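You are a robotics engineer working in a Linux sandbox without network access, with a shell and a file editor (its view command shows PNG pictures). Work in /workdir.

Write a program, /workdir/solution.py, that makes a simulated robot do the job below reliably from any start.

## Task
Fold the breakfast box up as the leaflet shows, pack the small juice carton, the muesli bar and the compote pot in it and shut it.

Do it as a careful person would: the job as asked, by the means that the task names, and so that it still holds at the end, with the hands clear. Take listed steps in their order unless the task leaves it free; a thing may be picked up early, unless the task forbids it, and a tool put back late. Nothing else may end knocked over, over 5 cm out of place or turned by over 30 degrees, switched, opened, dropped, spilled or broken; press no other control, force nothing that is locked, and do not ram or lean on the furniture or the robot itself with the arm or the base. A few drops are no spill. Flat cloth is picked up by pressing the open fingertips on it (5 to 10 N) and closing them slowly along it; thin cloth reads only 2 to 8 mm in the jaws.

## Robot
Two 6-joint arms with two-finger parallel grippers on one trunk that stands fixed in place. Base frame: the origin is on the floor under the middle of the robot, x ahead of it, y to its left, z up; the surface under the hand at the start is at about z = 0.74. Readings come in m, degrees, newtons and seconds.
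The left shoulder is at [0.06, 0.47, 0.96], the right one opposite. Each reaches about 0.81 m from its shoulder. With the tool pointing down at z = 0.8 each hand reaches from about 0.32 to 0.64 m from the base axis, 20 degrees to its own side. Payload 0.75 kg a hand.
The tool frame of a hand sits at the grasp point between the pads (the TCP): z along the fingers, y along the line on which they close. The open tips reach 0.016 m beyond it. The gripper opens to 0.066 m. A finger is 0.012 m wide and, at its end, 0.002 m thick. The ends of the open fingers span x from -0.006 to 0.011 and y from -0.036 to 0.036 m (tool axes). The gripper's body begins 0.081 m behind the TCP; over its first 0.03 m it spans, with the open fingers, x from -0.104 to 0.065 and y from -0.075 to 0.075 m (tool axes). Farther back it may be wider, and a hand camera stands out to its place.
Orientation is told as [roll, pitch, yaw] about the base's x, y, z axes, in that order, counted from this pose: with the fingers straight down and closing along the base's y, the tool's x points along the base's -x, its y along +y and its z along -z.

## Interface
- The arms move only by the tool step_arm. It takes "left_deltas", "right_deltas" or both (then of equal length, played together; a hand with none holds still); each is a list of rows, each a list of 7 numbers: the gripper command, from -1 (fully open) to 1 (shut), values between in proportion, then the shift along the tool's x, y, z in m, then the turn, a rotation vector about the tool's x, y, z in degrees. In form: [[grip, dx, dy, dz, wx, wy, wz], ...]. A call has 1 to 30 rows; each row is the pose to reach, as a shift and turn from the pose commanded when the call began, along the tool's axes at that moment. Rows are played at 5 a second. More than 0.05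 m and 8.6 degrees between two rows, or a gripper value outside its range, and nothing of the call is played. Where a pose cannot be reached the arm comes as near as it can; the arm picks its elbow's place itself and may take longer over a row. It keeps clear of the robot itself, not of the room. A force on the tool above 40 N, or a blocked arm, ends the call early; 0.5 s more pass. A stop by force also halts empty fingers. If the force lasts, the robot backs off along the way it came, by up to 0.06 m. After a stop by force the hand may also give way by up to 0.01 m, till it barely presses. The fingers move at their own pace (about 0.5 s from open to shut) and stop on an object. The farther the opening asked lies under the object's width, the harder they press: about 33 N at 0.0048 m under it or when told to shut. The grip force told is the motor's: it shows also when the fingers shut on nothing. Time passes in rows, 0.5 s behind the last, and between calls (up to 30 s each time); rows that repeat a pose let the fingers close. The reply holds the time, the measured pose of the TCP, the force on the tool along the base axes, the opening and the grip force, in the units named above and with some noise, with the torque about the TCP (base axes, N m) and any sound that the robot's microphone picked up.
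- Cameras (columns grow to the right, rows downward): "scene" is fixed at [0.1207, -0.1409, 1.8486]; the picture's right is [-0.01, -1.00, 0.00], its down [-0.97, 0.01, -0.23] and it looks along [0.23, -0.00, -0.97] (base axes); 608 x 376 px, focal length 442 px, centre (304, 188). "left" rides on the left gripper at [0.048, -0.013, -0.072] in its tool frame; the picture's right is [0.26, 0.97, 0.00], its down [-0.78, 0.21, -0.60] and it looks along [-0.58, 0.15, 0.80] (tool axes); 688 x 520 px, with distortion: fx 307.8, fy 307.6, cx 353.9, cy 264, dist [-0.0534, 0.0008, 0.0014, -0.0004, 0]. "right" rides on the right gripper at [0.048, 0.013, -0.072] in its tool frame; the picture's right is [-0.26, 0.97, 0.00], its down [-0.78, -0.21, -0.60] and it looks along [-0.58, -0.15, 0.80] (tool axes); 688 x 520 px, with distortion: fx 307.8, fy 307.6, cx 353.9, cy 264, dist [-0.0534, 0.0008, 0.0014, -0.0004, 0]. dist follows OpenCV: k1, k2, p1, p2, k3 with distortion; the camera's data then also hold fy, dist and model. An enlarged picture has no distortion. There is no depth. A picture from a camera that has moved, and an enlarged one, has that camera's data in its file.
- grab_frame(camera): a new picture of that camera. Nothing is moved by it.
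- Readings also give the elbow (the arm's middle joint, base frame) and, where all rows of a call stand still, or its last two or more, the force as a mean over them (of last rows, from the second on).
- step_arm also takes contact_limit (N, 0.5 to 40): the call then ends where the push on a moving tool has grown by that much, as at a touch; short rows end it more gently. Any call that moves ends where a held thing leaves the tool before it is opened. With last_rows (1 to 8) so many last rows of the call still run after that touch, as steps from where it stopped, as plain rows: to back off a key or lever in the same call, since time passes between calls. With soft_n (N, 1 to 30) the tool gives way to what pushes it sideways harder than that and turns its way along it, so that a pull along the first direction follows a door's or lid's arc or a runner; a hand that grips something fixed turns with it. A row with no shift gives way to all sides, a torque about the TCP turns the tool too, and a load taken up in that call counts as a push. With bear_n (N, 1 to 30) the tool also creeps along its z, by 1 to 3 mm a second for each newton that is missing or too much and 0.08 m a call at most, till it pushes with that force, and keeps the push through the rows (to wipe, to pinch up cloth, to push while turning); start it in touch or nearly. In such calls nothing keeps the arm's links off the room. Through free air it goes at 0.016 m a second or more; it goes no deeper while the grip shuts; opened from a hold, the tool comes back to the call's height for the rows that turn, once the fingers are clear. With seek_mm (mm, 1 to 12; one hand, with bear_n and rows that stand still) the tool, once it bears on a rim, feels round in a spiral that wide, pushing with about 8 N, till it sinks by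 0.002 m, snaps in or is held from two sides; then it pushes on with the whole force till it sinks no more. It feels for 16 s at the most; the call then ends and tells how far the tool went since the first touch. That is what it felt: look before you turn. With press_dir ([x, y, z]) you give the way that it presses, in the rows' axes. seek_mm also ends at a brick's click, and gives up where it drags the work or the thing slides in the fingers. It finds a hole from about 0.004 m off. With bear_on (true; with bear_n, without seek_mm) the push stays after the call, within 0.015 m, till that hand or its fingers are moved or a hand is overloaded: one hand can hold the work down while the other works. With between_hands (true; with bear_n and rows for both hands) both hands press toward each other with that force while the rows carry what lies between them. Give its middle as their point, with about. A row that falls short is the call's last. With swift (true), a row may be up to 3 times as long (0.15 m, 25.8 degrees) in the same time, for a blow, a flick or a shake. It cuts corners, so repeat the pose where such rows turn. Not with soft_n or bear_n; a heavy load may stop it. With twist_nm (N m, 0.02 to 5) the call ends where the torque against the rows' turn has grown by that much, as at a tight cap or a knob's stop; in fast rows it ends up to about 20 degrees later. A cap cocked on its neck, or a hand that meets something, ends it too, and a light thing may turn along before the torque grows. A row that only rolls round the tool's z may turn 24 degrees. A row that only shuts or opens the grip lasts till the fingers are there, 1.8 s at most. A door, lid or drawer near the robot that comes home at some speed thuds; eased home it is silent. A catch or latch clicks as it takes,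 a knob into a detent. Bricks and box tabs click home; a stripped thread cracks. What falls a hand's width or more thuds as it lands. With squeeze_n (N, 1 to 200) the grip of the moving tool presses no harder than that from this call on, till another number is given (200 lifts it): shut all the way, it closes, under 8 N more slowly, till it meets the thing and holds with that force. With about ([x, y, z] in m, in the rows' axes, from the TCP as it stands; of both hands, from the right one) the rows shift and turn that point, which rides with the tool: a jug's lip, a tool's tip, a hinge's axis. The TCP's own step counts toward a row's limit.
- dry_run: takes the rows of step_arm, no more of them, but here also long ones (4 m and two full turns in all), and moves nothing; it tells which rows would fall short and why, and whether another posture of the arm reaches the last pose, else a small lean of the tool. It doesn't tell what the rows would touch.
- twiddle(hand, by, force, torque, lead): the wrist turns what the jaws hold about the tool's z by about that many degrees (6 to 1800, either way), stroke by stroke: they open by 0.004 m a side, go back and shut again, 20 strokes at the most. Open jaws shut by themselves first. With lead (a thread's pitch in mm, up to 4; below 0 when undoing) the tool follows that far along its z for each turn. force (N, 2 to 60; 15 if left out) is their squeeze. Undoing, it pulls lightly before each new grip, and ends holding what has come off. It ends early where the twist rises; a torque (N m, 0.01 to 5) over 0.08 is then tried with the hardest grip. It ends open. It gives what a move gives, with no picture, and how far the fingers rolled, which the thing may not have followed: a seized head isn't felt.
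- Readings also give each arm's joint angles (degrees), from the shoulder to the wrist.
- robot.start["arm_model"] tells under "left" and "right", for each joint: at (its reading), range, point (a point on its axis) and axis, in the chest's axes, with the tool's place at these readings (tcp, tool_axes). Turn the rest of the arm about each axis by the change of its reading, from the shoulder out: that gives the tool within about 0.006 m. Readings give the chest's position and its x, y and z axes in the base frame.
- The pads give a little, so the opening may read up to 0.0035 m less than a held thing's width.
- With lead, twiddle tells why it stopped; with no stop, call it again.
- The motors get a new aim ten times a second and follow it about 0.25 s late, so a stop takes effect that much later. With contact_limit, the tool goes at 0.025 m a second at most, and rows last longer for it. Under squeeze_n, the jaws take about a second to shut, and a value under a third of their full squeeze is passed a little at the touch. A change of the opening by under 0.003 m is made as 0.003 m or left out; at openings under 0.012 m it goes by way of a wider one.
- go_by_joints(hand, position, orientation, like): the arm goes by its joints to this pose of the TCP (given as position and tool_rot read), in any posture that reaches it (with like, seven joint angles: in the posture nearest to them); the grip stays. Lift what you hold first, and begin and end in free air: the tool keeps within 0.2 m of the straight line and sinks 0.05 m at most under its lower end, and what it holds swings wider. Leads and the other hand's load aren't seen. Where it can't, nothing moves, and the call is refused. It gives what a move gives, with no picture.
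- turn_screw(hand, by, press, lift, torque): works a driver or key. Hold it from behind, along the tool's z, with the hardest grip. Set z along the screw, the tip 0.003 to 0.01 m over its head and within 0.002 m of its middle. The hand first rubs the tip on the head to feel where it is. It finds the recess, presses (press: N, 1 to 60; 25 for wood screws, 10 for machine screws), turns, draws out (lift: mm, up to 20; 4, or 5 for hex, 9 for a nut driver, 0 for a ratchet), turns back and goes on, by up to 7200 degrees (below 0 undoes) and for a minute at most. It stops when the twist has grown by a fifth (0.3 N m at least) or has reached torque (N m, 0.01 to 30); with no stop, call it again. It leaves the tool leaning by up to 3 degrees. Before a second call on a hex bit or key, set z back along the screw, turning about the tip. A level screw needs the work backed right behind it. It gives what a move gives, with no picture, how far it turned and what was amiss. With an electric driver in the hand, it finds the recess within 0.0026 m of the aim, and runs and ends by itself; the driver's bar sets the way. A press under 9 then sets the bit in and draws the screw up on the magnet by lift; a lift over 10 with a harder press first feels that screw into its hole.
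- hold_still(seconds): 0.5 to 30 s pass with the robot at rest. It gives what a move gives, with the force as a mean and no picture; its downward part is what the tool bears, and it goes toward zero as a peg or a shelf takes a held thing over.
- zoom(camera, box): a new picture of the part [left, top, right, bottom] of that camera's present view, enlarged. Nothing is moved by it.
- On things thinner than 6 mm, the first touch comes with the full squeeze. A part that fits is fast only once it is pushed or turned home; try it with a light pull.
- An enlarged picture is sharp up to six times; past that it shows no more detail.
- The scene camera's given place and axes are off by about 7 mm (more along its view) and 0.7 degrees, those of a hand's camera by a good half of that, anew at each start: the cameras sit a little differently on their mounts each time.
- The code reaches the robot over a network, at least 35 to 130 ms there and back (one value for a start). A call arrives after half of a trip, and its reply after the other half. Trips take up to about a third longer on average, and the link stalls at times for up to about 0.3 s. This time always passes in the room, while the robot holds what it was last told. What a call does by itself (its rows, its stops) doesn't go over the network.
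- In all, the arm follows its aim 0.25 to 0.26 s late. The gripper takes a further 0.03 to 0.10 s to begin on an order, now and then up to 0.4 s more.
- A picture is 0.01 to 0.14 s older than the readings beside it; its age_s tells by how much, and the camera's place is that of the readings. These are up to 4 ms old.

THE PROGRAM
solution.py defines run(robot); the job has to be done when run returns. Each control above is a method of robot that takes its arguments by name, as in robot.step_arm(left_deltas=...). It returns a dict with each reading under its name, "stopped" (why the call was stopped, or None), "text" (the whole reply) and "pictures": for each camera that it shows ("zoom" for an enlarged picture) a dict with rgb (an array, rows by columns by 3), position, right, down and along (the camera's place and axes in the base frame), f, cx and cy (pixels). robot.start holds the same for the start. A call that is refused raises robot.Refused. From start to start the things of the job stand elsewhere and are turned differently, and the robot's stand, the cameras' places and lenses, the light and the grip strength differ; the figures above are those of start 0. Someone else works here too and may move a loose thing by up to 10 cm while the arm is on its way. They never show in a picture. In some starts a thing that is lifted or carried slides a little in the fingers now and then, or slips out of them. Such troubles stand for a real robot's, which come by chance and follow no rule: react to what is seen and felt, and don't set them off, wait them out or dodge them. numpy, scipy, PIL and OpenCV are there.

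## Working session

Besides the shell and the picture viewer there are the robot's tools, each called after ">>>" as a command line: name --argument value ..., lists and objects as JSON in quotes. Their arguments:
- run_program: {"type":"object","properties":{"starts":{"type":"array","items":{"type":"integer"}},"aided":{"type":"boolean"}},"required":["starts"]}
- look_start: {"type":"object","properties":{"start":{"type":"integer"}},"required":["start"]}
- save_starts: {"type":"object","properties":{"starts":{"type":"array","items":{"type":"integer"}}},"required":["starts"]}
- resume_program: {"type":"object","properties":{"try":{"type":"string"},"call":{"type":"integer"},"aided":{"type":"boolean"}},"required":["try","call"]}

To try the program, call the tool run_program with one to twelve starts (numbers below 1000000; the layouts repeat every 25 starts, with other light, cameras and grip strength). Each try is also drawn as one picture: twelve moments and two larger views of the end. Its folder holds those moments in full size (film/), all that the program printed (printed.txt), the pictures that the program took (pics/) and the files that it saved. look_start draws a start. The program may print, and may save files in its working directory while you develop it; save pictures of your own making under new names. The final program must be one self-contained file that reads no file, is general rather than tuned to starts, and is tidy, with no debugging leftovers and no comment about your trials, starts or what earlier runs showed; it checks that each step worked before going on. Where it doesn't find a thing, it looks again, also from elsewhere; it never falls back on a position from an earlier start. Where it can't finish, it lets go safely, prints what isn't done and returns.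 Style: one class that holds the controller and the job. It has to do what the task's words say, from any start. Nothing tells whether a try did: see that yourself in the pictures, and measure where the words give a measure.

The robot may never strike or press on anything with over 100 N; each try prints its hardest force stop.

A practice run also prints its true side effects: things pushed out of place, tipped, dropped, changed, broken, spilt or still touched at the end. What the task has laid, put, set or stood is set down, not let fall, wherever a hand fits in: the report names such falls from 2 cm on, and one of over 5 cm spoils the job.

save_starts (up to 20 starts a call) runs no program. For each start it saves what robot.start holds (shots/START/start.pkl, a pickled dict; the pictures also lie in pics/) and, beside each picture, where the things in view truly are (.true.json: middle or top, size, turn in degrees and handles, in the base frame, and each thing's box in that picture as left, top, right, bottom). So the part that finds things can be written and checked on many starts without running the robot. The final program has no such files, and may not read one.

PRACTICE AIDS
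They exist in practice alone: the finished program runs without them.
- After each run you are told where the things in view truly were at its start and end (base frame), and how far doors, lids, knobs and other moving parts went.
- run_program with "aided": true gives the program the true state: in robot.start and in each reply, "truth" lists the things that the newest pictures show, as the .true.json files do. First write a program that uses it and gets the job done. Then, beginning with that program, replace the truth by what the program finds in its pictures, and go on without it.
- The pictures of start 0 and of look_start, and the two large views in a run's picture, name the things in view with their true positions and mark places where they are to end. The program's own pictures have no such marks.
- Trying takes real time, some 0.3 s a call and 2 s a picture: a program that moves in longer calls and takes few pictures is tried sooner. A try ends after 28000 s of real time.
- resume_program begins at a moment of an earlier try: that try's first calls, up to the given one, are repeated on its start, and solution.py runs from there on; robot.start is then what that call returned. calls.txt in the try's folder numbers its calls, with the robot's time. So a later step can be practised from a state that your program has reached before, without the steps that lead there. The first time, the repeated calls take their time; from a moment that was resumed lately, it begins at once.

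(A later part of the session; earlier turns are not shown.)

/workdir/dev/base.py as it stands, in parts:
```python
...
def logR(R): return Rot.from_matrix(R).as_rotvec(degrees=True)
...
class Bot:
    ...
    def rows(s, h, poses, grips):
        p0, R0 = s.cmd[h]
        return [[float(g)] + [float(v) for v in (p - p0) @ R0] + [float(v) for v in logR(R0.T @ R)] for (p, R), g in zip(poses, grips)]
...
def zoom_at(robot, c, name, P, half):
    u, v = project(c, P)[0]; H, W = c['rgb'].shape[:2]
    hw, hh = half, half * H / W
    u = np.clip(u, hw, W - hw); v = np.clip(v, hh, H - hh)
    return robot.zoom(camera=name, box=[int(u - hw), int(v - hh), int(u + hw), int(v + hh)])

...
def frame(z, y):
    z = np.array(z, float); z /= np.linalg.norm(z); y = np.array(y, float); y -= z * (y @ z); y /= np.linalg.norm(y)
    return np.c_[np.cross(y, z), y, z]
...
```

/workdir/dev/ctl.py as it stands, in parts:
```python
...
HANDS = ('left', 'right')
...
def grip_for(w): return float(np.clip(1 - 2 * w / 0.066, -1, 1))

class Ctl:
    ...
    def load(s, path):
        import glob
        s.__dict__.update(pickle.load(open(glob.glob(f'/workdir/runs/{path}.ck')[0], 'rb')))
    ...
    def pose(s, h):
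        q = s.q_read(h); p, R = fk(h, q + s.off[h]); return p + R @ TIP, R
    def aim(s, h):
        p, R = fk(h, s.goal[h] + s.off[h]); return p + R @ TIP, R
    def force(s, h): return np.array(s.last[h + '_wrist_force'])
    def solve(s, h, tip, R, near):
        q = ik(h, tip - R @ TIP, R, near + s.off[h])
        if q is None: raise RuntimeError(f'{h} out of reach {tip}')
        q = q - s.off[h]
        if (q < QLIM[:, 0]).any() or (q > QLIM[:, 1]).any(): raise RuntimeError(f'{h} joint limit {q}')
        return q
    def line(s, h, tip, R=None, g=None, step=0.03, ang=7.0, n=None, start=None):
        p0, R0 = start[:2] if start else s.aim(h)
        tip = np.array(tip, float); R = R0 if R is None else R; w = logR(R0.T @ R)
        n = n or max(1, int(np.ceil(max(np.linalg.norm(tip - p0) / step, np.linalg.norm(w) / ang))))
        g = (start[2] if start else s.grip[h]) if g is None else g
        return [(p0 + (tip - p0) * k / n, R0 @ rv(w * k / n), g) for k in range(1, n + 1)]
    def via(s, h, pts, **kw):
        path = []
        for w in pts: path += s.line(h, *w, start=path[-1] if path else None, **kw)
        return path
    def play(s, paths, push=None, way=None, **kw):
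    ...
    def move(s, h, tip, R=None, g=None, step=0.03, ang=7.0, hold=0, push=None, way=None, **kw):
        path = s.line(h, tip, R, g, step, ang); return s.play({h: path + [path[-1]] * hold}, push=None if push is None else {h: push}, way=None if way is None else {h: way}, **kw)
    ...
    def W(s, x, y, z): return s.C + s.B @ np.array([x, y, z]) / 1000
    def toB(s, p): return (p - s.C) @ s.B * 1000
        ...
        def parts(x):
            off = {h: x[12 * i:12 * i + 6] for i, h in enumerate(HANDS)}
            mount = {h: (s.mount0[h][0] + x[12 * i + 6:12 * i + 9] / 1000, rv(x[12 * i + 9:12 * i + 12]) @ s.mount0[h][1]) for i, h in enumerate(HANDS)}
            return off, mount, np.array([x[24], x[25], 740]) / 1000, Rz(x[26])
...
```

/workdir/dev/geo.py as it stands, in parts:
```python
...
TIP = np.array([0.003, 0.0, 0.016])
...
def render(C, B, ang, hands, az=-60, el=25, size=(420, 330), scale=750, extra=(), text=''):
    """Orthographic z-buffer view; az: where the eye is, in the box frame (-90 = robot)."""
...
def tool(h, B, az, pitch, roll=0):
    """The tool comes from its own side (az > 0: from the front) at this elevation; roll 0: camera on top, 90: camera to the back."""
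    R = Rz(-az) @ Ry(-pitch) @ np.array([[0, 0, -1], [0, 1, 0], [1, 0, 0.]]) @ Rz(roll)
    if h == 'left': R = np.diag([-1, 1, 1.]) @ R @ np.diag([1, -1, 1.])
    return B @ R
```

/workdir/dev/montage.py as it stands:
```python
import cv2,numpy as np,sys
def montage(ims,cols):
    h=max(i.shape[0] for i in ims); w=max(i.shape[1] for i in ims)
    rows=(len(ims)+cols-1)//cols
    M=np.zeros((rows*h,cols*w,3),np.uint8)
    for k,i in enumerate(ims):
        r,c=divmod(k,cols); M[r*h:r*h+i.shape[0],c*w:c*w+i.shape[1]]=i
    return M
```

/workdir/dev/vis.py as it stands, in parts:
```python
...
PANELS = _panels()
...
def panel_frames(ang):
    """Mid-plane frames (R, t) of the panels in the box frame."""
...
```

View /workdir/dev/a.png

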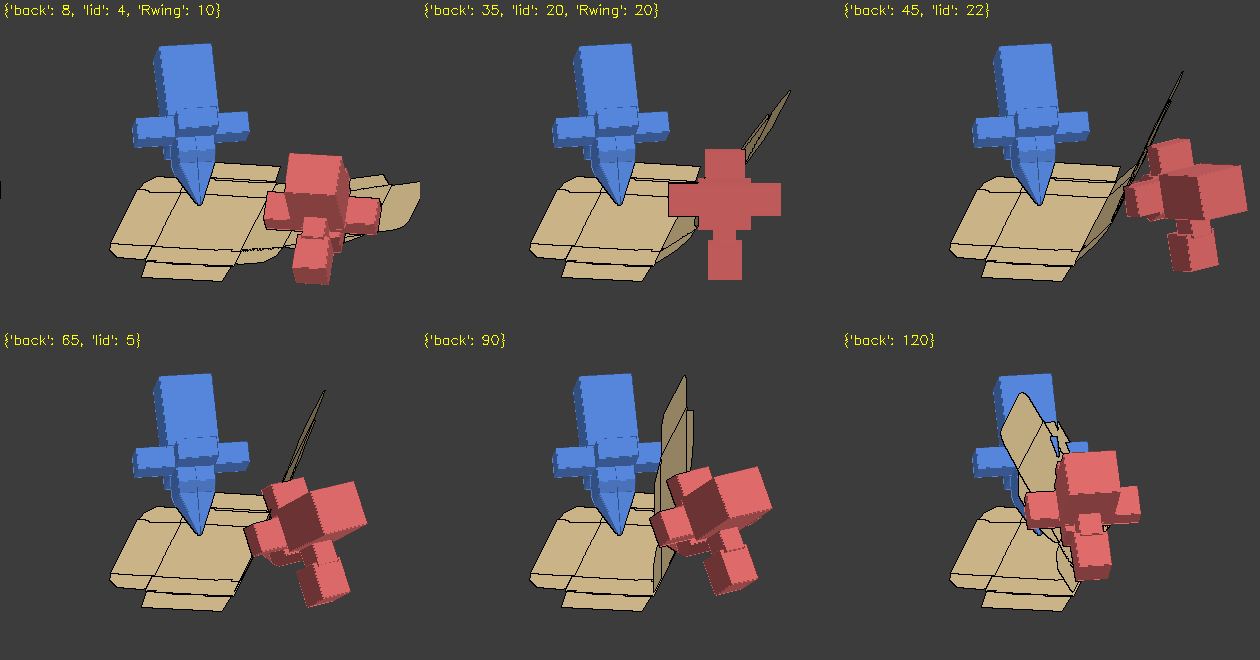

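```bash
cd /workdir; cat > dev/ops.py <<'E'
from ctl import *
from geo import tool, clear, render
from montage import montage
Z = np.array([0, 0, 1.0]); OTHER = {'left': 'right', 'right': 'left'}
SHORT = {'front wall': 'front', 'back wall': 'back', 'lid': 'lid', 'tuck flap': 'tuck'}
for a, b in (('left', 'L'), ('right', 'R')):
    SHORT.update({f'{a} front ear': b + 'fear', f'{a} back ear': b + 'bear', f'{a} lid wing': b + 'wing', f'{a} outer wall': b + 'out', f'{a} wall top': b + 'top', f'{a} inner wall': b + 'in'})
class Ops(Ctl):
    known = {}
    def call(s, name, **kw):
        r = super().call(name, **kw)
        if not s.known: s.known = {}; s.frames = []
        for t in r.get('truth', []):
            if 'now' in t: s.known[SHORT[t['name'][14:]]] = t['now']
        if r.get('sound'): print('SOUND', r['sound'])
        return r
    def A(s): return {k: round(v) for k, v in s.known.items() if abs(v) > 0.9}
    def see(s):
        """Truth of all parts."""
        s.truth = {}
        c = s.call('grab_frame', camera='scene')['pictures']['scene']
        for h in HANDS:
            if len(s.truth) < 21: s.call('grab_frame', camera=h)
        for P in ((0, 200, 100), (160, 0, 30), (-160, 0, 30)):
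            if len(s.truth) < 21:
                r = zoom_at(s.r, c, 'scene', s.W(*P), 60); s.calls += 1
                for t in r['truth']:
                    s.truth[t['name']] = t
                    if 'now' in t: s.known[SHORT[t['name'][14:]]] = t['now']
    def locate(s):
        s.see(); F = panel_frames(s.known); a, b = [], []
        t = s.truth['breakfast box']; C = np.r_[t['centre'][:2], 0.74]; yaw = t['yaw']
        for n, t in s.truth.items():
            if 'now' in t:
                k = SHORT[n[14:]]; R, p = F[k]; V = PANELS[k][3]; a.append((R @ ((V.min(0) + V.max(0)) / 2) + p)[:2]); b.append(t['centre'][:2])
        a, b = np.array(a), np.array(b)
        f = lambda x: np.r_[(a @ Rz(x[2])[:2, :2].T + x[:2] - b).ravel() / 0.001, (x[:2] - C[:2]) / 0.0004, (x[2] - yaw) / 0.4]
        x = least_squares(f, np.r_[C[:2], yaw], loss='soft_l1').x; s.C = np.r_[x[:2], 0.74]; s.B = Rz(x[2])
        print('box', x.round(4), 'tilt', s.truth['breakfast box']['tilt'], s.A())
    def snap(s, tag, hands=HANDS, az=-35, el=25):
        H = {h: s.pose(h) + (s.last[h + '_width'],) for h in HANDS}
        print(tag, *[f"{h[0]}{s.toB(H[h][0]).round().astype(int)}F{(s.force(h) @ s.B).round().astype(int)}" for h in hands], s.A())
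        s.frames.append(render(s.C, s.B, s.known, H, az=az, el=el, text=str(tag), size=(330, 270), scale=640)); cv2.imwrite('/workdir/dev/a.png', montage(s.frames[-12:], 4))
    def save(s, tag):
        f, s.frames = s.frames, []; super().save(tag); s.frames = f
    def P(s, h, X, Y, z): return s.W(SIDE[h] * X, Y, z)
    def V(s, h, X, Y, z): return s.B @ [SIDE[h] * X, Y, z]
    def T(s, h, az, pitch, roll=0): return tool(h, s.B, az, pitch, roll)
    def path(s, h, pts, **kw):
        """pts: (X, Y, z[, az, pitch, roll[, opening mm]]) in the hand's own half of the box frame."""
        return s.via(h, [(s.P(h, *w[:3]), s.T(h, *w[3:6]) if len(w) > 3 else None, grip_for(w[6] / 1000) if len(w) > 6 else None) for w in pts], **kw)
    def go(s, h, *pts, step=0.03, ang=7.0, hold=0, push=None, way=None, **kw):
        p = s.path(h, pts, step=step, ang=ang)
        return s.play({h: p + p[-1:] * hold}, push=None if push is None else {h: push}, way=None if way is None else {h: way}, **kw)
    def arc(s, h, tip, R, g=None, height=0.87):
        """Up, over by the joints, and down."""
        p0, R0 = s.aim(h); g = s.grip[h] if g is None else g
        path = s.line(h, np.r_[p0[:2], height]) if p0[2] < height - 0.002 else []
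        a = s.solve(h, *(path[-1][:2] if path else (p0, R0)), s.goal[h]); top = np.r_[tip[:2], max(height, tip[2])]
        b = ik(h, top - R @ TIP, R)
        if b is None: raise RuntimeError(f'{h} out of reach {top}')
        b = b - s.off[h]; n = int(np.abs((b - a) / [4, 4, 5, 6, 6, 7]).max()) + 1
        for k in range(1, n + 1):
            p, Rk = fk(h, a + (b - a) * k / n + s.off[h]); p = p + Rk @ TIP; p[2] = max(p[2], height); path.append((p, Rk, g))
        if top[2] > tip[2]: path += s.line(h, tip, R, g, start=path[-1])
        return path
    def fly(s, h, X, Y, z, az, pitch, roll=0, w=None, height=0.87):
        return s.play({h: s.arc(h, s.P(h, X, Y, z), s.T(h, az, pitch, roll), None if w is None else grip_for(w / 1000), height)})
    def press(s, h, X, Y, force=14):
        s.go(h, (X, Y, 8), step=0.015); s.go(h, (X, Y, 2), push=[0, 0, -force], way=-Z)
    def rise(s, h, dz=0.03): s.move(h, s.pose(h)[0] + [0, 0, dz], step=0.015)
    def flick(s, h, X, Y, L, top=36, turn=0.5):
        n = s.V(h, 1, 0, 0); ax = np.cross(n, Z); R0 = s.T(h, 0, 90, 90); c = n @ R0 * -0.002; S, D, N = 9, 4, 5
        P = lambda x, y, z, R=R0: s.P(h, x, y, z) - R @ c
        def tip(): p, R = s.pose(h); return s.toB(p + R @ c) * [SIDE[h], 1, 1]
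        s.move(h, P(X + 6, Y, 7), R0, g=1, step=0.015)
        s.move(h, P(X + 5, Y, 1), push=[0, 0, -3], way=-Z); t0 = tip(); z0 = t0[2]
        s.play({h: [(P(X - 2, Y, z0), R0, 1)] * 2}, push={h: [-S / 2 * n - D * Z, -S * n - D * Z]}, way={h: -n}); t1 = tip(); x1, y1 = t1[:2]
        path, F = [], []
        for th in np.linspace(0, top, 7):
            t = np.radians(th); R = rv(turn * th * ax) @ R0
            path.append((P(x1 - L * (1 - np.cos(t)), y1, z0 + L * np.sin(t), R), R, 1)); F.append(-N * (n * np.cos(t) + Z * np.sin(t)) - (2 * Z if th == 0 else 0))
        s.play({h: path}, push={h: F}, way={h: [-n, [0, 0, 0]]}); a = s.A(); t2 = tip()
        s.move(h, P(X + 14, Y, t2[2] + 4), R0); print('flick', t0.round(1), t1.round(1), t2.round(1), a, '->', s.A())
    def carry(s, h, name, to, yaw_to):
        t = s.truth[name]; c = np.array(t['centre']); best = None
        for yaw in ([t['yaw'], t['yaw'] + 180] if 'pot' not in name else np.arange(0, 360, 10)):
            for tilt in (0, -15, 15, -30, 30, -40, 40):
                R = Rz(yaw) @ Ry(tilt) @ DOWN; q = ik(h, c + [0, 0, 0.06], R)
                if q is None or q[2] < 25 or abs(q[5]) > 140: continue
                cost = abs(tilt) + abs(q[5]) * 0.1 + abs(q[3]) * 0.2
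                if best is None or cost < best[0]: best = (cost, R, yaw, tilt)
        _, R, yaw, tilt = best; z = 0.749 if 'bar' not in name else 0.745
        tip = np.r_[c[:2], z] + R[:, 2] * [1, 1, 0] * 0.012
        s.play({h: s.arc(h, tip + [0, 0, 0.05], R, -1)}); s.move(h, tip, step=0.015); s.move(h, tip, g=1, hold=4, squeeze_n=8)
        print('grip', name, tilt, s.last[h + '_width'], s.last[h + '_grasp_force'])
        R2 = min((Rz(yaw_to + k) @ Ry(tilt) @ DOWN for k in (0, 180)), key=lambda R: abs(ik(h, np.r_[to, z], R)[5]))
        tip2 = np.r_[to, z] + R2[:, 2] * [1, 1, 0] * 0.012
        s.play({h: s.arc(h, tip2 + [0, 0, 0.015], R2, height=0.83)}); s.move(h, tip2, step=0.008); s.move(h, tip2, g=-1, hold=2); s.rise(h, 0.08)
    def drag(s, h, X, Y, C, yaw, pitch=75):
        """Both open tips press on the blank and take it to (C, yaw)."""
        s.fly(h, X, Y, 30, 0, pitch, 0, 66); s.press(h, X, Y); p0, R0 = s.pose(h); R0 = s.aim(h)[1]
        y0 = np.degrees(np.arctan2(s.B[1, 0], s.B[0, 0])); d = (yaw - y0 + 180) % 360 - 180; C = np.r_[C, 0.74]
        n = int(max(np.linalg.norm(C - s.C) / 0.012, abs(d) / 4)) + 1
        s.play({h: [(s.C + (C - s.C) * k / n + Rz(d * k / n) @ (p0 - s.C), Rz(d * k / n) @ R0, -1) for k in range(1, n + 1)]}, push={h: [0, 0, -12]})
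        s.rise(h); s.C, s.B = C, Rz(yaw)
E
cat > solution.py <<'E'
import sys; sys.path.insert(0,'/workdir/dev')
from ops import *
def run(robot):
    s=Ops(robot); s.load('011*/cal'); s.locate()
    s.carry('right','small juice carton',[0.30,-0.45],0)
    s.carry('right','compote pot',[0.44,-0.45],10)
    s.carry('left','muesli bar',[0.33,0.45],0)
    s.drag('left',40,20,[0.278,0],-90); s.locate()
    s.save('A')
    s.fly('left',30,-10,30,0,80,90,0); s.press('left',30,-10); s.locate()
    s.fly('right',155,188,30,0,90,90,0); s.call('grab_frame',camera='right')
    s.flick('right',147.5,188,52); s.snap('flick')
    s.save('B')
E
```

```text
(no output)
```

>>> resume_program --try "011_start14" --call 29 --aided true

```text
start 14: the program ran to its end; ended at 140 s after 56 calls; force stops 0; side effects: takeaway is still touched; picture: runs/022_start14/film.png
truly, at the start (base frame, m): breakfast box middle [0.292, 0.058, 0.741], turned -88.0 degrees; small juice carton middle [0.486, -0.257, 0.756], turned 114.0 degrees; breakfast box inside top [0.296, 0.058, 0.742], turned -88.0 degrees; muesli bar middle [0.459, 0.269, 0.749], turned 77.0 degrees; compote pot middle [0.666, -0.156, 0.757], turned 39.0 degrees; breakfast box right outer wall middle [0.297, -0.077, 0.741], turned to 0.0 degrees (shut 90.0, open 0.0); breakfast box right wall top middle [0.298, -0.108, 0.741], turned to 0.0 degrees (shut 90.0, open 0.0); breakfast box left outer wall middle [0.288, 0.193, 0.741], turned to 0.0 degrees (shut 90.0, open 0.0); breakfast box right inner wall middle [0.299, -0.139, 0.741], turned to 0.0 degrees (shut 90.0, open 0.0); breakfast box right front ear middle [0.211, -0.074, 0.741], turned to -0.0 degrees (shut 90.0, open 0.0);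 breakfast box left back ear middle [0.374, 0.19, 0.741], turned to 0.0 degrees (shut 90.0, open 0.0); breakfast box left wall top middle [0.287, 0.224, 0.741], turned to 0.0 degrees (shut 90.0, open 0.0); breakfast box left inner wall middle [0.286, 0.255, 0.741], turned to 0.0 degrees (shut 90.0, open 0.0); breakfast box right back ear middle [0.383, -0.069, 0.741], turned to 0.0 degrees (shut 90.0, open 0.0); breakfast box left front ear middle [0.202, 0.184, 0.741], turned to -0.0 degrees (shut 90.0, open 0.0); breakfast box back wall middle [0.38, 0.061, 0.741], turned to -0.0 degrees (shut 90.0, open 0.0)
truly, at the end (base frame, m): breakfast box middle [0.295, 0.015, 0.741], turned -86.0 degrees; breakfast box inside top [0.299, 0.015, 0.742], turned -86.0 degrees; muesli bar middle [0.332, 0.45, 0.749], turned 180.0 degrees; compote pot middle [0.442, -0.453, 0.757], turned 19.0 degrees; breakfast box right lid wing middle [0.479, -0.091, 0.741], turned to 1.3 degrees (shut 90.0, open 0.0); breakfast box front wall middle [0.208, 0.009, 0.741], turned to 0.2 degrees (shut 90.0, open 0.0); breakfast box left outer wall middle [0.285, 0.15, 0.741], turned to 0.0 degrees (shut 90.0, open 0.0); breakfast box right back ear middle [0.39, -0.108, 0.741], turned to 0.1 degrees (shut 90.0, open 0.0); breakfast box back wall middle [0.382, 0.021, 0.741], turned to 0.0 degrees (shut 90.0, open 0.0); breakfast box left front ear middle [0.2, 0.138, 0.741], turned to 0.1 degrees (shut 90.0, open 0.0); breakfast box left wall top middle [0.283, 0.181, 0.741], turned to -0.0 degrees (shut 90.0, open 0.0); breakfast box left back ear middle [0.371, 0.15, 0.741], turned to 0.1 degrees (shut 90.0, open 0.0); breakfast box left inner wall middle [0.281, 0.212, 0.741], turned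 to -0.0 degrees (shut 90.0, open 0.0); breakfast box right outer wall middle [0.305, -0.12, 0.741], turned to 0.0 degrees (shut 90.0, open 0.0); breakfast box right front ear middle [0.218, -0.12, 0.741], turned to 0.1 degrees (shut 90.0, open 0.0); breakfast box lid middle [0.468, 0.028, 0.741], turned to -0.0 degrees (shut 90.0, open 0.0)
truly, parts that move: breakfast box right outer wall turns from 90 (shut) to 0 (open) degrees: 0 at the start, 0 to 0 on the way, 0 at the end; breakfast box right wall top turns from 90 (shut) to 0 (open) degrees: 0 at the start, 0 to 0 on the way, -0 at the end; breakfast box left outer wall turns from 90 (shut) to 0 (open) degrees: 0 at the start, 0 to 0 on the way, 0 at the end; breakfast box right inner wall turns from 90 (shut) to 0 (open) degrees: 0 at the start, 0 to 0 on the way, 0 at the end; breakfast box right front ear turns from 90 (shut) to 0 (open) degrees: -0 at the start, -0 to 0.1 on the way, 0.1 at the end; breakfast box left back ear turns from 90 (shut) to 0 (open) degrees: 0 at the start, 0 to 0.1 on the way, 0.1 at the end; breakfast box left wall top turns from 90 (shut) to 0 (open) degrees: 0 at the start, 0 to 0 on the way, -0 at the end; breakfast box left inner wall turns from 90 (shut) to 0 (open) degrees: 0 at the start, 0 to 0 on the way, -0 at the end
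box [  0.2924   0.0578 -88.1918] tilt 0 {}
grip small juice carton 0 0.0466 2.1
grip compote pot -30 0.0517 8.6
grip muesli bar 0 0.0428 0.1
box [  0.2932   0.0137 -87.9731] tilt 0 {}
CHECKPOINT A call 67
SHORT ["left hand out of reach, approached as far as the arm can: row 1 (row 1: the arm would meet the robot's body; short by 0.014 m and 2.0 degrees)"]
box [  0.2933   0.0137 -87.9275] tilt 0 {}
flick [152.6 189.3   1.4] [140.  185.7   1.3] [116.5 175.7  29.6] {'Rwing': 1} -> {'Rwing': 1}
flick l[-33 -12   3]F[-9 -2 18] r[165 188  33]F[-10  16  -5] {'Rwing': 1}
CHECKPOINT B call 85
```

```bash
cd /workdir; cat > solution.py <<'E'
import sys; sys.path.insert(0,'/workdir/dev')
from ops import *
import re
def run(robot):
    s=Ops(robot); s.load('022*/A'); s.B=Rz(-90)
    def dry(h,poses):
        p0,R0=s.cmd[h]; rows=[]
        for tip,R in poses:
            p=tip-R@TIP; rows.append([1.0]+((p-p0)@R0).tolist()+logR(R0.T@R).tolist())
        return robot.dry_run(**{h+'_deltas':rows})['text']
    def first(t):
        m=re.search(r'rows? (\d+)[^\n]*',t); return (int(m.group(1)),m.group(0)[:110]) if m and 'short' in t else (None,t[:60])
    s.move('left',[0.36,0.1,0.9],s.T('left',0,90,0),g=1)
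    for y in (0.03,0.2):
      for z in (0.742,0.80,0.86):
        for o in ((0,90,0),(0,90,90),(0,90,-90),(0,50,0)):
            R=s.T('left',*o); xs=np.arange(0.36,0.12,-0.01)
            t=dry('left',[(np.array([x,y,z]),R) for x in xs]); k,m=first(t)
            print(y,z,o,k and round(xs[k-1],3), m if (y,z)==(0.03,0.742) else '')
    s.move('left',[0.36,0.06,0.8],s.T('left',0,90,0),g=1)
    for ol in ((0,90,0),(0,90,90),(0,60,0)):
      s.move('left',[0.36,0.06,0.8],s.T('left',*ol))
      for o in ((0,90,0),(0,90,90),(0,60,0)):
        R=s.T('right',*o); ys=np.arange(-0.23,0.06,0.01)
        t=dry('right',[(np.array([0.36,y,0.8]),R) for y in ys]); k,m=first(t)
        print('hands',ol,o,k and round(0.06-ys[k-1],3),m[:80])
E
```

```text
(no output)
```

>>> resume_program --try "022_start14" --call 67

```text
start 14: the program crashed; ended at 118 s after 30 calls; force stops 0; side effects: none; picture: runs/023_start14/film.png
truly, at the start (base frame, m): breakfast box middle [0.292, 0.058, 0.741], turned -88.0 degrees; small juice carton middle [0.486, -0.257, 0.756], turned 114.0 degrees; breakfast box inside top [0.296, 0.058, 0.742], turned -88.0 degrees; muesli bar middle [0.459, 0.269, 0.749], turned 77.0 degrees; compote pot middle [0.666, -0.156, 0.757], turned 39.0 degrees; breakfast box right outer wall middle [0.297, -0.077, 0.741], turned to 0.0 degrees (shut 90.0, open 0.0); breakfast box right wall top middle [0.298, -0.108, 0.741], turned to 0.0 degrees (shut 90.0, open 0.0); breakfast box left outer wall middle [0.288, 0.193, 0.741], turned to 0.0 degrees (shut 90.0, open 0.0); breakfast box right inner wall middle [0.299, -0.139, 0.741], turned to 0.0 degrees (shut 90.0, open 0.0); breakfast box right front ear middle [0.211, -0.074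, 0.741], turned to -0.0 degrees (shut 90.0, open 0.0); breakfast box left back ear middle [0.374, 0.19, 0.741], turned to 0.0 degrees (shut 90.0, open 0.0); breakfast box left wall top middle [0.287, 0.224, 0.741], turned to 0.0 degrees (shut 90.0, open 0.0); breakfast box left inner wall middle [0.286, 0.255, 0.741], turned to 0.0 degrees (shut 90.0, open 0.0); breakfast box right back ear middle [0.383, -0.069, 0.741], turned to 0.0 degrees (shut 90.0, open 0.0); breakfast box left front ear middle [0.202, 0.184, 0.741], turned to -0.0 degrees (shut 90.0, open 0.0); breakfast box back wall middle [0.38, 0.061, 0.741], turned to -0.0 degrees (shut 90.0, open 0.0)
truly, at the end (base frame, m): breakfast box middle [0.293, 0.014, 0.741], turned -88.0 degrees; breakfast box inside top [0.297, 0.014, 0.742], turned -88.0 degrees; muesli bar middle [0.332, 0.45, 0.749], turned 180.0 degrees; compote pot middle [0.442, -0.453, 0.757], turned 19.0 degrees; breakfast box back wall middle [0.381, 0.017, 0.741], turned to -0.0 degrees (shut 90.0, open 0.0); breakfast box left back ear middle [0.374, 0.146, 0.741], turned to 0.1 degrees (shut 90.0, open 0.0); breakfast box left outer wall middle [0.288, 0.148, 0.741], turned to 0.0 degrees (shut 90.0, open 0.0); breakfast box lid middle [0.467, 0.02, 0.741], turned to -0.0 degrees (shut 90.0, open 0.0); breakfast box left lid wing middle [0.464, 0.139, 0.741], turned to 0.0 degrees (shut 90.0, open 0.0); breakfast box left wall top middle [0.287, 0.18, 0.741], turned to -0.0 degrees (shut 90.0, open 0.0); breakfast box front wall middle [0.206, 0.01, 0.741], turned to 0.2 degrees (shut 90.0, open 0.0); breakfast box left inner wall middle [0.286, 0.211, 0.741], turned to -0.0 degrees (shut 90.0, open 0.0); breakfast box left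 front ear middle [0.202, 0.139, 0.741], turned to 0.1 degrees (shut 90.0, open 0.0); breakfast box right back ear middle [0.384, -0.112, 0.741], turned to 0.1 degrees (shut 90.0, open 0.0); breakfast box right outer wall middle [0.298, -0.121, 0.741], turned to 0.0 degrees (shut 90.0, open 0.0); breakfast box tuck flap middle [0.55, 0.023, 0.741], turned to 0.0 degrees (shut 90.0, open 0.0)
truly, parts that move: breakfast box right outer wall turns from 90 (shut) to 0 (open) degrees: 0 at the start, 0 to 0 on the way, 0 at the end; breakfast box right wall top turns from 90 (shut) to 0 (open) degrees: 0 at the start, 0 to 0 on the way, 0 at the end; breakfast box left outer wall turns from 90 (shut) to 0 (open) degrees: 0 at the start, 0 to 0 on the way, 0 at the end; breakfast box right inner wall turns from 90 (shut) to 0 (open) degrees: 0 at the start, 0 to 0 on the way, 0 at the end; breakfast box right front ear turns from 90 (shut) to 0 (open) degrees: -0 at the start, -0 to -0 on the way, -0 at the end; breakfast box left back ear turns from 90 (shut) to 0 (open) degrees: 0 at the start, 0 to 0.1 on the way, 0.1 at the end; breakfast box left wall top turns from 90 (shut) to 0 (open) degrees: 0 at the start, 0 to 0 on the way, -0 at the end; breakfast box left inner wall turns from 90 (shut) to 0 (open) degrees: 0 at the start, 0 to 0 on the way, -0 at the end
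.03 0.742 (0, 90, 90) 0.36 row 1, 2, 3, 4, 5, 6, 7, 8, 9, 10, 11, 12, 13, 14, 15, 16, 17, 18, 19, 20, 21, 22, 23, 24 (row 1: joint 6 at i
0.03 0.742 (0, 90, -90) 0.23 row 14, 15, 16, 17, 18, 19, 20, 21, 22, 23, 24 (row 14: the arm would meet the robot's body; short by 0.007 m 
0.03 0.742 (0, 50, 0) 0.25 row 12, 13, 14, 15, 16, 17, 18, 19, 20, 21, 22, 23, 24 (row 12: the arm would meet the robot's body; short by 
0.03 0.8 (0, 90, 0) 0.2 
0.03 0.8 (0, 90, 90) 0.36 
0.03 0.8 (0, 90, -90) 0.18 
0.03 0.8 (0, 50, 0) 0.21 
0.03 0.86 (0, 90, 0) None 
0.03 0.86 (0, 90, 90) 0.36 
0.03 0.86 (0, 90, -90) None 
0.03 0.86 (0, 50, 0) None 
0.2 0.742 (0, 90, 0) 0.25 
0.2 0.742 (0, 90, 90) 0.36 
0.2 0.742 (0, 90, -90) 0.23 
0.2 0.742 (0, 50, 0) 0.25 
0.2 0.8 (0, 90, 0) 0.19 
0.2 0.8 (0, 90, 90) 0.36 
0.2 0.8 (0, 90, -90) 0.18 
0.2 0.8 (0, 50, 0) 0.2 
0.2 0.86 (0, 90, 0) None 
0.2 0.86 (0, 90, 90) 0.36 
0.2 0.86 (0, 90, -90) None 
0.2 0.86 (0, 50, 0) None 
hands (0, 90, 0) (0, 90, 0) 0.08 row 22, 23, 24, 25, 26, 27, 28, 29, 30 (row 22: the arm would meet the other arm
hands (0, 90, 0) (0, 90, 90) 0.08 row 22, 23, 24, 25, 26, 27, 28, 29, 30 (row 22: the arm would meet the other arm
hands (0, 90, 0) (0, 60, 0) None every row is in reach
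Traceback (most recent call last):
  File "solution.py", line 22, in run
    s.move('left',[0.36,0.06,0.8],s.T('left',*ol))
    ~~~~~~^^^^^^^^^^^^^^^^^^^^^^^^^^^^^^^^^^^^^^^^
  File "/workdir/dev/ctl.py", line 113, in move
    path = s.line(h, tip, R, g, step, ang); return s.play({h: path + [path[-1]] * hold}, push=None if push is None else {h: push}, way=None if way is None else {h: way}, **kw)
                                                   ~~~~~~^^^^^^^^^^^^^^^^^^^^^^^^^^^^^^^^^^^^^^^^^^^^^^^^^^^^^^^^^^^^^^^^^^^^^^^^^^^^^^^^^^^^^^^^^^^^^^^^^^^^^^^^^^^^^^^^^^^^^^
  File "/workdir/dev/ctl.py", line 66, in play
    q1 = s.solve(h, tip, R, q); dq = q1 - (q if k or np.abs(qm - q).max() > 1.5 else qm)
  File "/workdir/dev/ctl.py", line 49, in solve
    if (q < QLIM[:, 0]).any() or (q > QLIM[:, 1]).any(): raise RuntimeError(f'{h} joint limit {q}')
                                                         ^^^^^^^^^^^^^^^^^^^^^^^^^^^^^^^^^^^^^^^^^^
RuntimeError: left joint limit [ 55.5776  40.0328  77.1856  -4.515   62.4587 176.5253]
```

```bash
cd /workdir
python3 - <<'E'
s=open('dev/ops.py').read()
s=s.replace("R0 = s.T(h, 0, 90, 90); c","R0 = s.T(h, 0, 90, -90); c")
a=s.index("        n = int(max(np.linalg.norm(C - s.C) / 0.012")
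s=s[:a]+'''        n = int(max(np.linalg.norm(C - s.C) / 0.012, abs(d) / 4)) + 1; Rm = s.pose(h)[1]
        path = [(s.C + (C - s.C) * k / n + Rz(d * k / n) @ (p0 - s.C), Rz(d * k / n) @ R0, -1) for k in range(1, n + 1)]
        u = path[-1][0] - path[-2][0] if n > 1 else path[0][0] - p0; u /= np.linalg.norm(u)
        s.play({h: path}, push={h: 4 * u - 11 * Z}); p, R, _ = path[-1]; pa, Ra = p, R
        for _ in range(3):
            e = (p - s.pose(h)[0]) * [1, 1, 0]; w = logR(Rz(d) @ Rm @ s.pose(h)[1].T)[2]; print('drag err', (e * 1000).round(1), round(w, 1))
            if np.linalg.norm(e) < 0.003 and abs(w) < 1: break
            pa = pa + e; Ra = Rz(w) @ Ra; s.move(h, pa, Ra, push=4 * u - 11 * Z)
        s.move(h, s.pose(h)[0], R, push=-3 * Z, way=Z)
        s.rise(h); s.C, s.B = C, Rz(yaw)
'''
open('dev/ops.py','w').write(s)
E
cat > solution.py <<'E'
import sys; sys.path.insert(0,'/workdir/dev')
from ops import *
def run(robot):
    s=Ops(robot); s.load('022*/A'); L,R='left','right'
    s.drag(L,40,20,[0.278,0],-90); s.locate()
    s.fly(L,40,188,30,0,55,0,0); s.press(L,40,188)
    s.fly(R,155,188,30,0,90,-90,0); s.locate()
    s.flick(R,147.5,188,52); s.snap('flick')
    s.rise(L,0.04); s.go(L,(50,0,40,0,65,0)); s.press(L,50,0); s.locate()
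    s.save('B')
    s.go(R,(165,188,40,0,50,0)); s.go(R,(160,188,5),step=0.015); s.snap('low')
    s.go(R,(135,188,5),step=0.01); s.snap('under')
    s.go(R,(130,184,30,0,45,0)); s.snap(1)
    s.go(R,(128,172,65,0,30,0)); s.snap(2)
    s.go(R,(125,150,100,-10,15,0)); s.snap(3)
    s.go(R,(75,125,88,-45,17,0)); s.snap(4)
    s.go(R,(70,85,45,-45,33,0)); s.snap(5)
    s.go(R,(60,62,45,-45,36,0)); s.snap(6)
    s.go(R,(60,52,45,-40,38,0)); s.snap(7)
    s.save('C')
E
```

```text
(no output)
```

>>> resume_program --try "022_start14" --call 67 --aided true

```text
start 14: the program ran to its end; ended at 160 s after 50 calls; force stops 0; side effects: takeaway is still touched; picture: runs/024_start14/film.png
truly, at the start (base frame, m): breakfast box middle [0.292, 0.058, 0.741], turned -88.0 degrees; small juice carton middle [0.486, -0.257, 0.756], turned 114.0 degrees; breakfast box inside top [0.296, 0.058, 0.742], turned -88.0 degrees; muesli bar middle [0.459, 0.269, 0.749], turned 77.0 degrees; compote pot middle [0.666, -0.156, 0.757], turned 39.0 degrees; breakfast box right outer wall middle [0.297, -0.077, 0.741], turned to 0.0 degrees (shut 90.0, open 0.0); breakfast box right wall top middle [0.298, -0.108, 0.741], turned to 0.0 degrees (shut 90.0, open 0.0); breakfast box left outer wall middle [0.288, 0.193, 0.741], turned to 0.0 degrees (shut 90.0, open 0.0); breakfast box right inner wall middle [0.299, -0.139, 0.741], turned to 0.0 degrees (shut 90.0, open 0.0); breakfast box right front ear middle [0.211, -0.074, 0.741], turned to -0.0 degrees (shut 90.0, open 0.0); breakfast box left back ear middle [0.374, 0.19, 0.741], turned to 0.0 degrees (shut 90.0, open 0.0); breakfast box left wall top middle [0.287, 0.224, 0.741], turned to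 0.0 degrees (shut 90.0, open 0.0); breakfast box left inner wall middle [0.286, 0.255, 0.741], turned to 0.0 degrees (shut 90.0, open 0.0); breakfast box right back ear middle [0.383, -0.069, 0.741], turned to 0.0 degrees (shut 90.0, open 0.0); breakfast box left front ear middle [0.202, 0.184, 0.741], turned to -0.0 degrees (shut 90.0, open 0.0); breakfast box back wall middle [0.38, 0.061, 0.741], turned to -0.0 degrees (shut 90.0, open 0.0)
truly, at the end (base frame, m): breakfast box middle [0.27, -0.007, 0.741], turned -89.0 degrees; breakfast box inside top [0.274, -0.007, 0.742], turned -89.0 degrees; muesli bar middle [0.332, 0.45, 0.749], turned 180.0 degrees; compote pot middle [0.442, -0.453, 0.757], turned 19.0 degrees; breakfast box left outer wall middle [0.268, 0.128, 0.741], turned to 0.0 degrees (shut 90.0, open 0.0); breakfast box right back ear middle [0.358, -0.135, 0.741], turned to 0.1 degrees (shut 90.0, open 0.0); breakfast box back wall middle [0.357, -0.006, 0.741], turned to 0.0 degrees (shut 90.0, open 0.0); breakfast box right outer wall middle [0.272, -0.142, 0.741], turned to 0.0 degrees (shut 90.0, open 0.0); breakfast box left wall top middle [0.267, 0.159, 0.741], turned to -0.0 degrees (shut 90.0, open 0.0); breakfast box front wall middle [0.183, -0.009, 0.741], turned to 0.2 degrees (shut 90.0, open 0.0); breakfast box left front ear middle [0.182, 0.121, 0.741], turned to 0.1 degrees (shut 90.0, open 0.0); breakfast box left back ear middle [0.354, 0.123, 0.741], turned to 0.1 degrees (shut 90.0, open 0.0); breakfast box right wall top middle [0.272, -0.173, 0.741], turned to -0.0 degrees (shut 90.0, open 0.0); breakfast box left inner wall middle [0.267, 0.19, 0.741], turned to -0.0 degrees (shut 90.0, open 0.0); breakfast box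 lid middle [0.444, -0.004, 0.741], turned to -0.0 degrees (shut 90.0, open 0.0); breakfast box right inner wall middle [0.273, -0.204, 0.741], turned to -0.0 degrees (shut 90.0, open 0.0)
truly, parts that move: breakfast box right outer wall turns from 90 (shut) to 0 (open) degrees: 0 at the start, 0 to 0.1 on the way, 0 at the end; breakfast box right wall top turns from 90 (shut) to 0 (open) degrees: 0 at the start, 0 to 0 on the way, -0 at the end; breakfast box left outer wall turns from 90 (shut) to 0 (open) degrees: 0 at the start, 0 to 0 on the way, 0 at the end; breakfast box right inner wall turns from 90 (shut) to 0 (open) degrees: 0 at the start, 0 to 0 on the way, -0 at the end; breakfast box right front ear turns from 90 (shut) to 0 (open) degrees: -0 at the start, -0 to 0.1 on the way, 0.1 at the end; breakfast box left back ear turns from 90 (shut) to 0 (open) degrees: 0 at the start, 0 to 0.1 on the way, 0.1 at the end; breakfast box left wall top turns from 90 (shut) to 0 (open) degrees: 0 at the start, 0 to 0 on the way, -0 at the end; breakfast box left inner wall turns from 90 (shut) to 0 (open) degrees: 0 at the start, 0 to 0 on the way, -0 at the end
drag err [-11.7  -7.1   0. ] -1.9
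drag err [-5.5 -1.  -0. ] -0.9
drag err [10.1  6.3 -0. ] 1.6
box [  0.2692  -0.0068 -90.0126] tilt 0 {}
box [  0.2691  -0.0068 -89.9259] tilt 0 {}
flick [152.9 186.    1.2] [145.5 186.4   1.1] [122.3 176.9  29.8] {} -> {}
flick l[-42 188   5]F[-6 -5 28] r[165 189  34]F[-10  13  -5] {}
box [  0.2685  -0.0069 -89.8059] tilt 0 {}
CHECKPOINT B call 107
low l[-51   0   4]F[-9 -4 32] r[161 189   6]F[ 5 -8  5] {}
under l[-50   1   4]F[-9 -2 32] r[141 191   6]F[  8 -10   8] {}
1 l[-50   1   4]F[-9 -3 32] r[130 183  29]F[-5 10 -8] {}
2 l[-50   1   4]F[-8 -2 32] r[128 172  64]F[-4 10 -9] {}
3 l[-50   1   4]F[-7 -4 32] r[125 149 100]F[ 2 -9  6] {}
4 l[-50   1   4]F[-7 -3 32] r[ 76 125  88]F[  6 -13   5] {}
5 l[-50   1   4]F[-8 -2 32] r[71 84 43]F[-7 12 -8] {}
6 l[-50   1   4]F[-8 -3 31] r[59 61 43]F[-9 11 -7] {}
7 l[-50   1   4]F[-8 -2 32] r[61 53 44]F[-7  9 -7] {}
CHECKPOINT C call 117
```

View /workdir/dev/a.png

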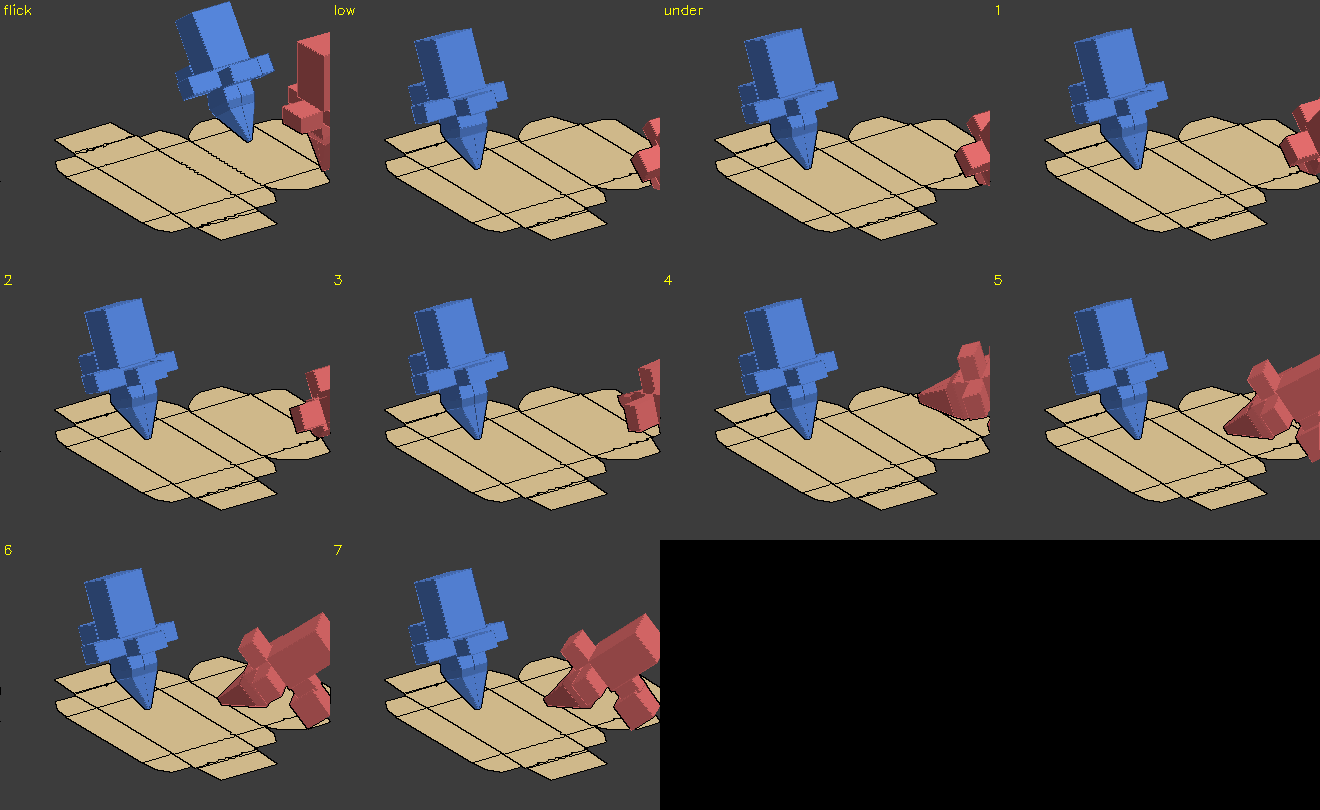

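```bash
cd /workdir; cat > solution.py <<'E'
import sys; sys.path.insert(0,'/workdir/dev')
from ops import *
def run(robot):
    s=Ops(robot); s.load('022*/A'); g,h='left','right'
    X,Y,L=158.3,82,54.8
    s.fly(g,60,Y,30,0,70,0,0); s.go(g,(60,Y,9),step=0.015); s.go(g,(60,Y,4.5),push=[0,0,-18],way=-Z)
    s.fly(h,X+5,Y,40,0,90,-90,0); s.locate(); s.call('grab_frame',camera=h)
    n=s.V(h,1,0,0); ax=np.cross(n,Z); Rv=s.T(h,0,90,-90); e=n@Rv
    for face,N,sg in [(f,N,sg) for f in ('in','out') for N in (2.5,5,9) for sg in (1,-1)]:
        S,D=9,4
        R0,c,grip=(rv(-5*ax)@Rv,e*0.02,grip_for(0.04)) if face=='in' else (Rv,-e*0.002,1)
        P=lambda x,y,z,R=R0: s.P(h,x,y,z)-R@c
        def tip(): p,R=s.pose(h); return s.toB(p+R@c)
        s.move(h,P(X+6,Y,25),R0,g=grip,hold=2); s.move(h,P(X+6,Y,7),step=0.015)
        s.move(h,P(X+5,Y,1),push=[0,0,-3],way=-Z); t0=tip(); z0=t0[2]
        s.play({h:[(P(X-2,Y,z0),R0,grip)]*2},push={h:[-S/2*n-D*Z,-S*n-D*Z]},way={h:-n}); t1=tip(); x1,y1=t1[:2]
        s.play({h:[(P(x1-z*z/2/L,y1,z0+z),R0,grip) for z in (0,5,10)]},push={h:[-N*n-2*Z,-N*n,-N*n-N*0.17*Z]},way={h:[-n,[0,0,0]]})
        out=[f"{tip()[2]-z0:.1f}/{s.known['Rbear']}"]; 
        for a in (5,10,15,20,25,30):
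            if s.known['Rbear']<3: break
            R=rv(sg*a*ax)@R0; s.move(h,P(x1-1,y1,z0+10,R),R,push=-N*n-N*0.17*Z); t=tip(); out.append(f"{sg*a}:{t[0]-x1:.1f},{t[2]-z0:.1f}/{s.known['Rbear']}")
        print(face,N,t1.round(1),*out)
        s.move(h,P(X+10,Y,25),R0); s.move(h,P(X-10,Y,25),Rv); s.move(h,P(X-10,Y,2.5),step=0.02,hold=1); s.move(h,P(X-10,Y,25))
E
```

```text
(no output)
```

>>> resume_program --try "022_start14" --call 67 --aided true

```text
start 14: the program ran to its end; ended at 290 s after 184 calls; force stops 0; side effects: takeaway back is still touched; picture: runs/025_start14/film.png
truly, at the start (base frame, m): breakfast box middle [0.292, 0.058, 0.741], turned -88.0 degrees; small juice carton middle [0.486, -0.257, 0.756], turned 114.0 degrees; breakfast box inside top [0.296, 0.058, 0.742], turned -88.0 degrees; muesli bar middle [0.459, 0.269, 0.749], turned 77.0 degrees; compote pot middle [0.666, -0.156, 0.757], turned 39.0 degrees; breakfast box right outer wall middle [0.297, -0.077, 0.741], turned to 0.0 degrees (shut 90.0, open 0.0); breakfast box right wall top middle [0.298, -0.108, 0.741], turned to 0.0 degrees (shut 90.0, open 0.0); breakfast box left outer wall middle [0.288, 0.193, 0.741], turned to 0.0 degrees (shut 90.0, open 0.0); breakfast box right inner wall middle [0.299, -0.139, 0.741], turned to 0.0 degrees (shut 90.0, open 0.0); breakfast box right front ear middle [0.211, -0.074, 0.741], turned to -0.0 degrees (shut 90.0, open 0.0); breakfast box left back ear middle [0.374, 0.19, 0.741], turned to 0.0 degrees (shut 90.0, open 0.0); breakfast box left wall top middle [0.287, 0.224, 0.741], turned to 0.0 degrees (shut 90.0, open 0.0); breakfast box left inner wall middle [0.286, 0.255, 0.741],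 turned to 0.0 degrees (shut 90.0, open 0.0); breakfast box right back ear middle [0.383, -0.069, 0.741], turned to 0.0 degrees (shut 90.0, open 0.0); breakfast box left front ear middle [0.202, 0.184, 0.741], turned to -0.0 degrees (shut 90.0, open 0.0); breakfast box back wall middle [0.38, 0.061, 0.741], turned to -0.0 degrees (shut 90.0, open 0.0)
truly, at the end (base frame, m): breakfast box middle [0.296, 0.013, 0.741], turned -86.0 degrees; breakfast box inside top [0.3, 0.013, 0.742], turned -86.0 degrees; muesli bar middle [0.332, 0.45, 0.749], turned 180.0 degrees; compote pot middle [0.442, -0.453, 0.757], turned 19.0 degrees; breakfast box right back ear middle [0.391, -0.11, 0.745], turned to 8.9 degrees (shut 90.0, open 0.0); breakfast box left back ear middle [0.374, 0.148, 0.741], turned to 0.1 degrees (shut 90.0, open 0.0); breakfast box back wall middle [0.384, 0.019, 0.741], turned to 0.0 degrees (shut 90.0, open 0.0); breakfast box right wall top middle [0.307, -0.153, 0.741], turned to -0.0 degrees (shut 90.0, open 0.0); breakfast box right outer wall middle [0.305, -0.122, 0.741], turned to 0.0 degrees (shut 90.0, open 0.0); breakfast box right inner wall middle [0.31, -0.184, 0.741], turned to -0.0 degrees (shut 90.0, open 0.0); breakfast box left outer wall middle [0.287, 0.148, 0.741], turned to 0.0 degrees (shut 90.0, open 0.0); breakfast box left lid wing middle [0.464, 0.144, 0.741], turned to 0.1 degrees (shut 90.0, open 0.0); breakfast box right lid wing middle [0.48, -0.094, 0.741], turned to 0.2 degrees (shut 90.0, open 0.0); breakfast box lid middle [0.47, 0.024, 0.741], turned to 0.1 degrees (shut 90.0, open 0.0); breakfast box left wall top middle [0.285, 0.179, 0.741], turned to -0.0 degrees (shut 90.0, open 0.0); breakfast box left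 inner wall middle [0.283, 0.21, 0.741], turned to -0.0 degrees (shut 90.0, open 0.0)
truly, parts that move: breakfast box right outer wall turns from 90 (shut) to 0 (open) degrees: 0 at the start, 0 to 0 on the way, 0 at the end; breakfast box right wall top turns from 90 (shut) to 0 (open) degrees: 0 at the start, 0 to 0 on the way, -0 at the end; breakfast box left outer wall turns from 90 (shut) to 0 (open) degrees: 0 at the start, 0 to 0 on the way, 0 at the end; breakfast box right inner wall turns from 90 (shut) to 0 (open) degrees: 0 at the start, 0 to 0 on the way, -0 at the end; breakfast box right front ear turns from 90 (shut) to 0 (open) degrees: -0 at the start, -0 to 0.1 on the way, 0.1 at the end; breakfast box left back ear turns from 90 (shut) to 0 (open) degrees: 0 at the start, 0 to 0.1 on the way, 0.1 at the end; breakfast box left wall top turns from 90 (shut) to 0 (open) degrees: 0 at the start, 0 to 0 on the way, -0 at the end; breakfast box left inner wall turns from 90 (shut) to 0 (open) degrees: 0 at the start, 0 to 0 on the way, -0 at the end
box [  0.293    0.0132 -87.7775] tilt 0 {}
in 2.5 [156.3  81.8   1.2] 7.7/8.2 5:-9.1,12.1/0.0
in 2.5 [156.2  81.    1. ] 7.1/7.7 -5:-0.1,8.2/8.8 -10:-0.1,8.5/9.1 -15:0.1,8.2/8.7 -20:-3.3,10.4/0.2
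in 5 [156.4  81.7   1.1] 6.4/7.1 5:-1.0,10.5/11.3 10:-0.6,10.1/10.8 15:-1.0,10.6/11.3 20:-1.9,14.8/15.9 25:-3.4,19.3/20.7 30:-5.0,23.2/25.4
in 5 [155.5  80.3   1. ] 9.2/15.3 -5:-1.6,9.9/16.1 -10:-2.1,10.2/16.4 -15:-2.7,11.3/17.3 -20:-5.5,10.7/20.2 -25:-8.8,11.1/22.5 -30:-10.0,14.1/24.7
in 9 [155.7  81.    1.1] 8.0/14.5 5:-2.5,12.5/19.3 10:-2.1,12.0/18.9 15:-1.5,11.6/18.4 20:-2.5,15.7/23.0 25:-4.1,19.7/27.6 30:-6.1,23.9/32.4
in 9 [155.   81.1   1.1] 10.5/19.5 -5:-4.4,12.8/21.8 -10:-11.6,15.0/32.1 -15:-17.1,14.4/36.4 -20:-17.8,13.7/34.4 -25:-16.8,14.0/32.0 -30:-17.2,15.7/31.6
out 2.5 [159.4  81.7   0.9] 9.8/21.0 5:-2.7,11.4/22.3 10:-1.4,10.9/21.3 15:-0.4,11.0/20.8 20:0.2,12.2/21.2 25:1.2,12.3/20.6 30:2.4,11.6/19.2
out 2.5 [159.2  82.4   0.8] 9.7/20.5 -5:-4.2,10.4/17.6 -10:-4.9,10.5/14.7 -15:-5.2,10.9/14.7 -20:-4.5,11.0/14.3 -25:-5.0,11.8/14.3 -30:-4.7,13.0/14.3
out 5 [159.   81.9   0.9] 11.4/22.4 5:-3.6,13.3/24.2 10:-2.4,12.5/22.7 15:-1.4,12.9/22.7 20:-0.2,12.6/21.6 25:0.9,12.6/20.7 30:1.8,12.5/19.7
out 5 [158.3  80.4   0.8] 9.6/19.8 -5:-4.4,11.5/21.9 -10:-5.2,11.9/22.5 -15:-6.1,11.7/22.4 -20:-6.9,12.2/22.7 -25:-7.4,12.4/21.6 -30:-7.5,12.8/20.1
out 9 [158.2  81.    0.7] 11.8/22.1 5:-3.3,13.3/23.6 10:-2.0,12.4/22.1 15:-0.9,12.3/21.5 20:0.3,11.7/20.2 25:1.3,11.1/18.8 30:2.1,11.3/18.3
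out 9 [158.3  80.8   0.9] 11.2/21.3 -5:-4.6,11.5/21.7 -10:-5.4,12.3/22.6 -15:-6.9,13.4/23.9 -20:-8.1,14.2/24.6 -25:-9.1,15.2/25.5 -30:-9.9,15.3/25.4
```

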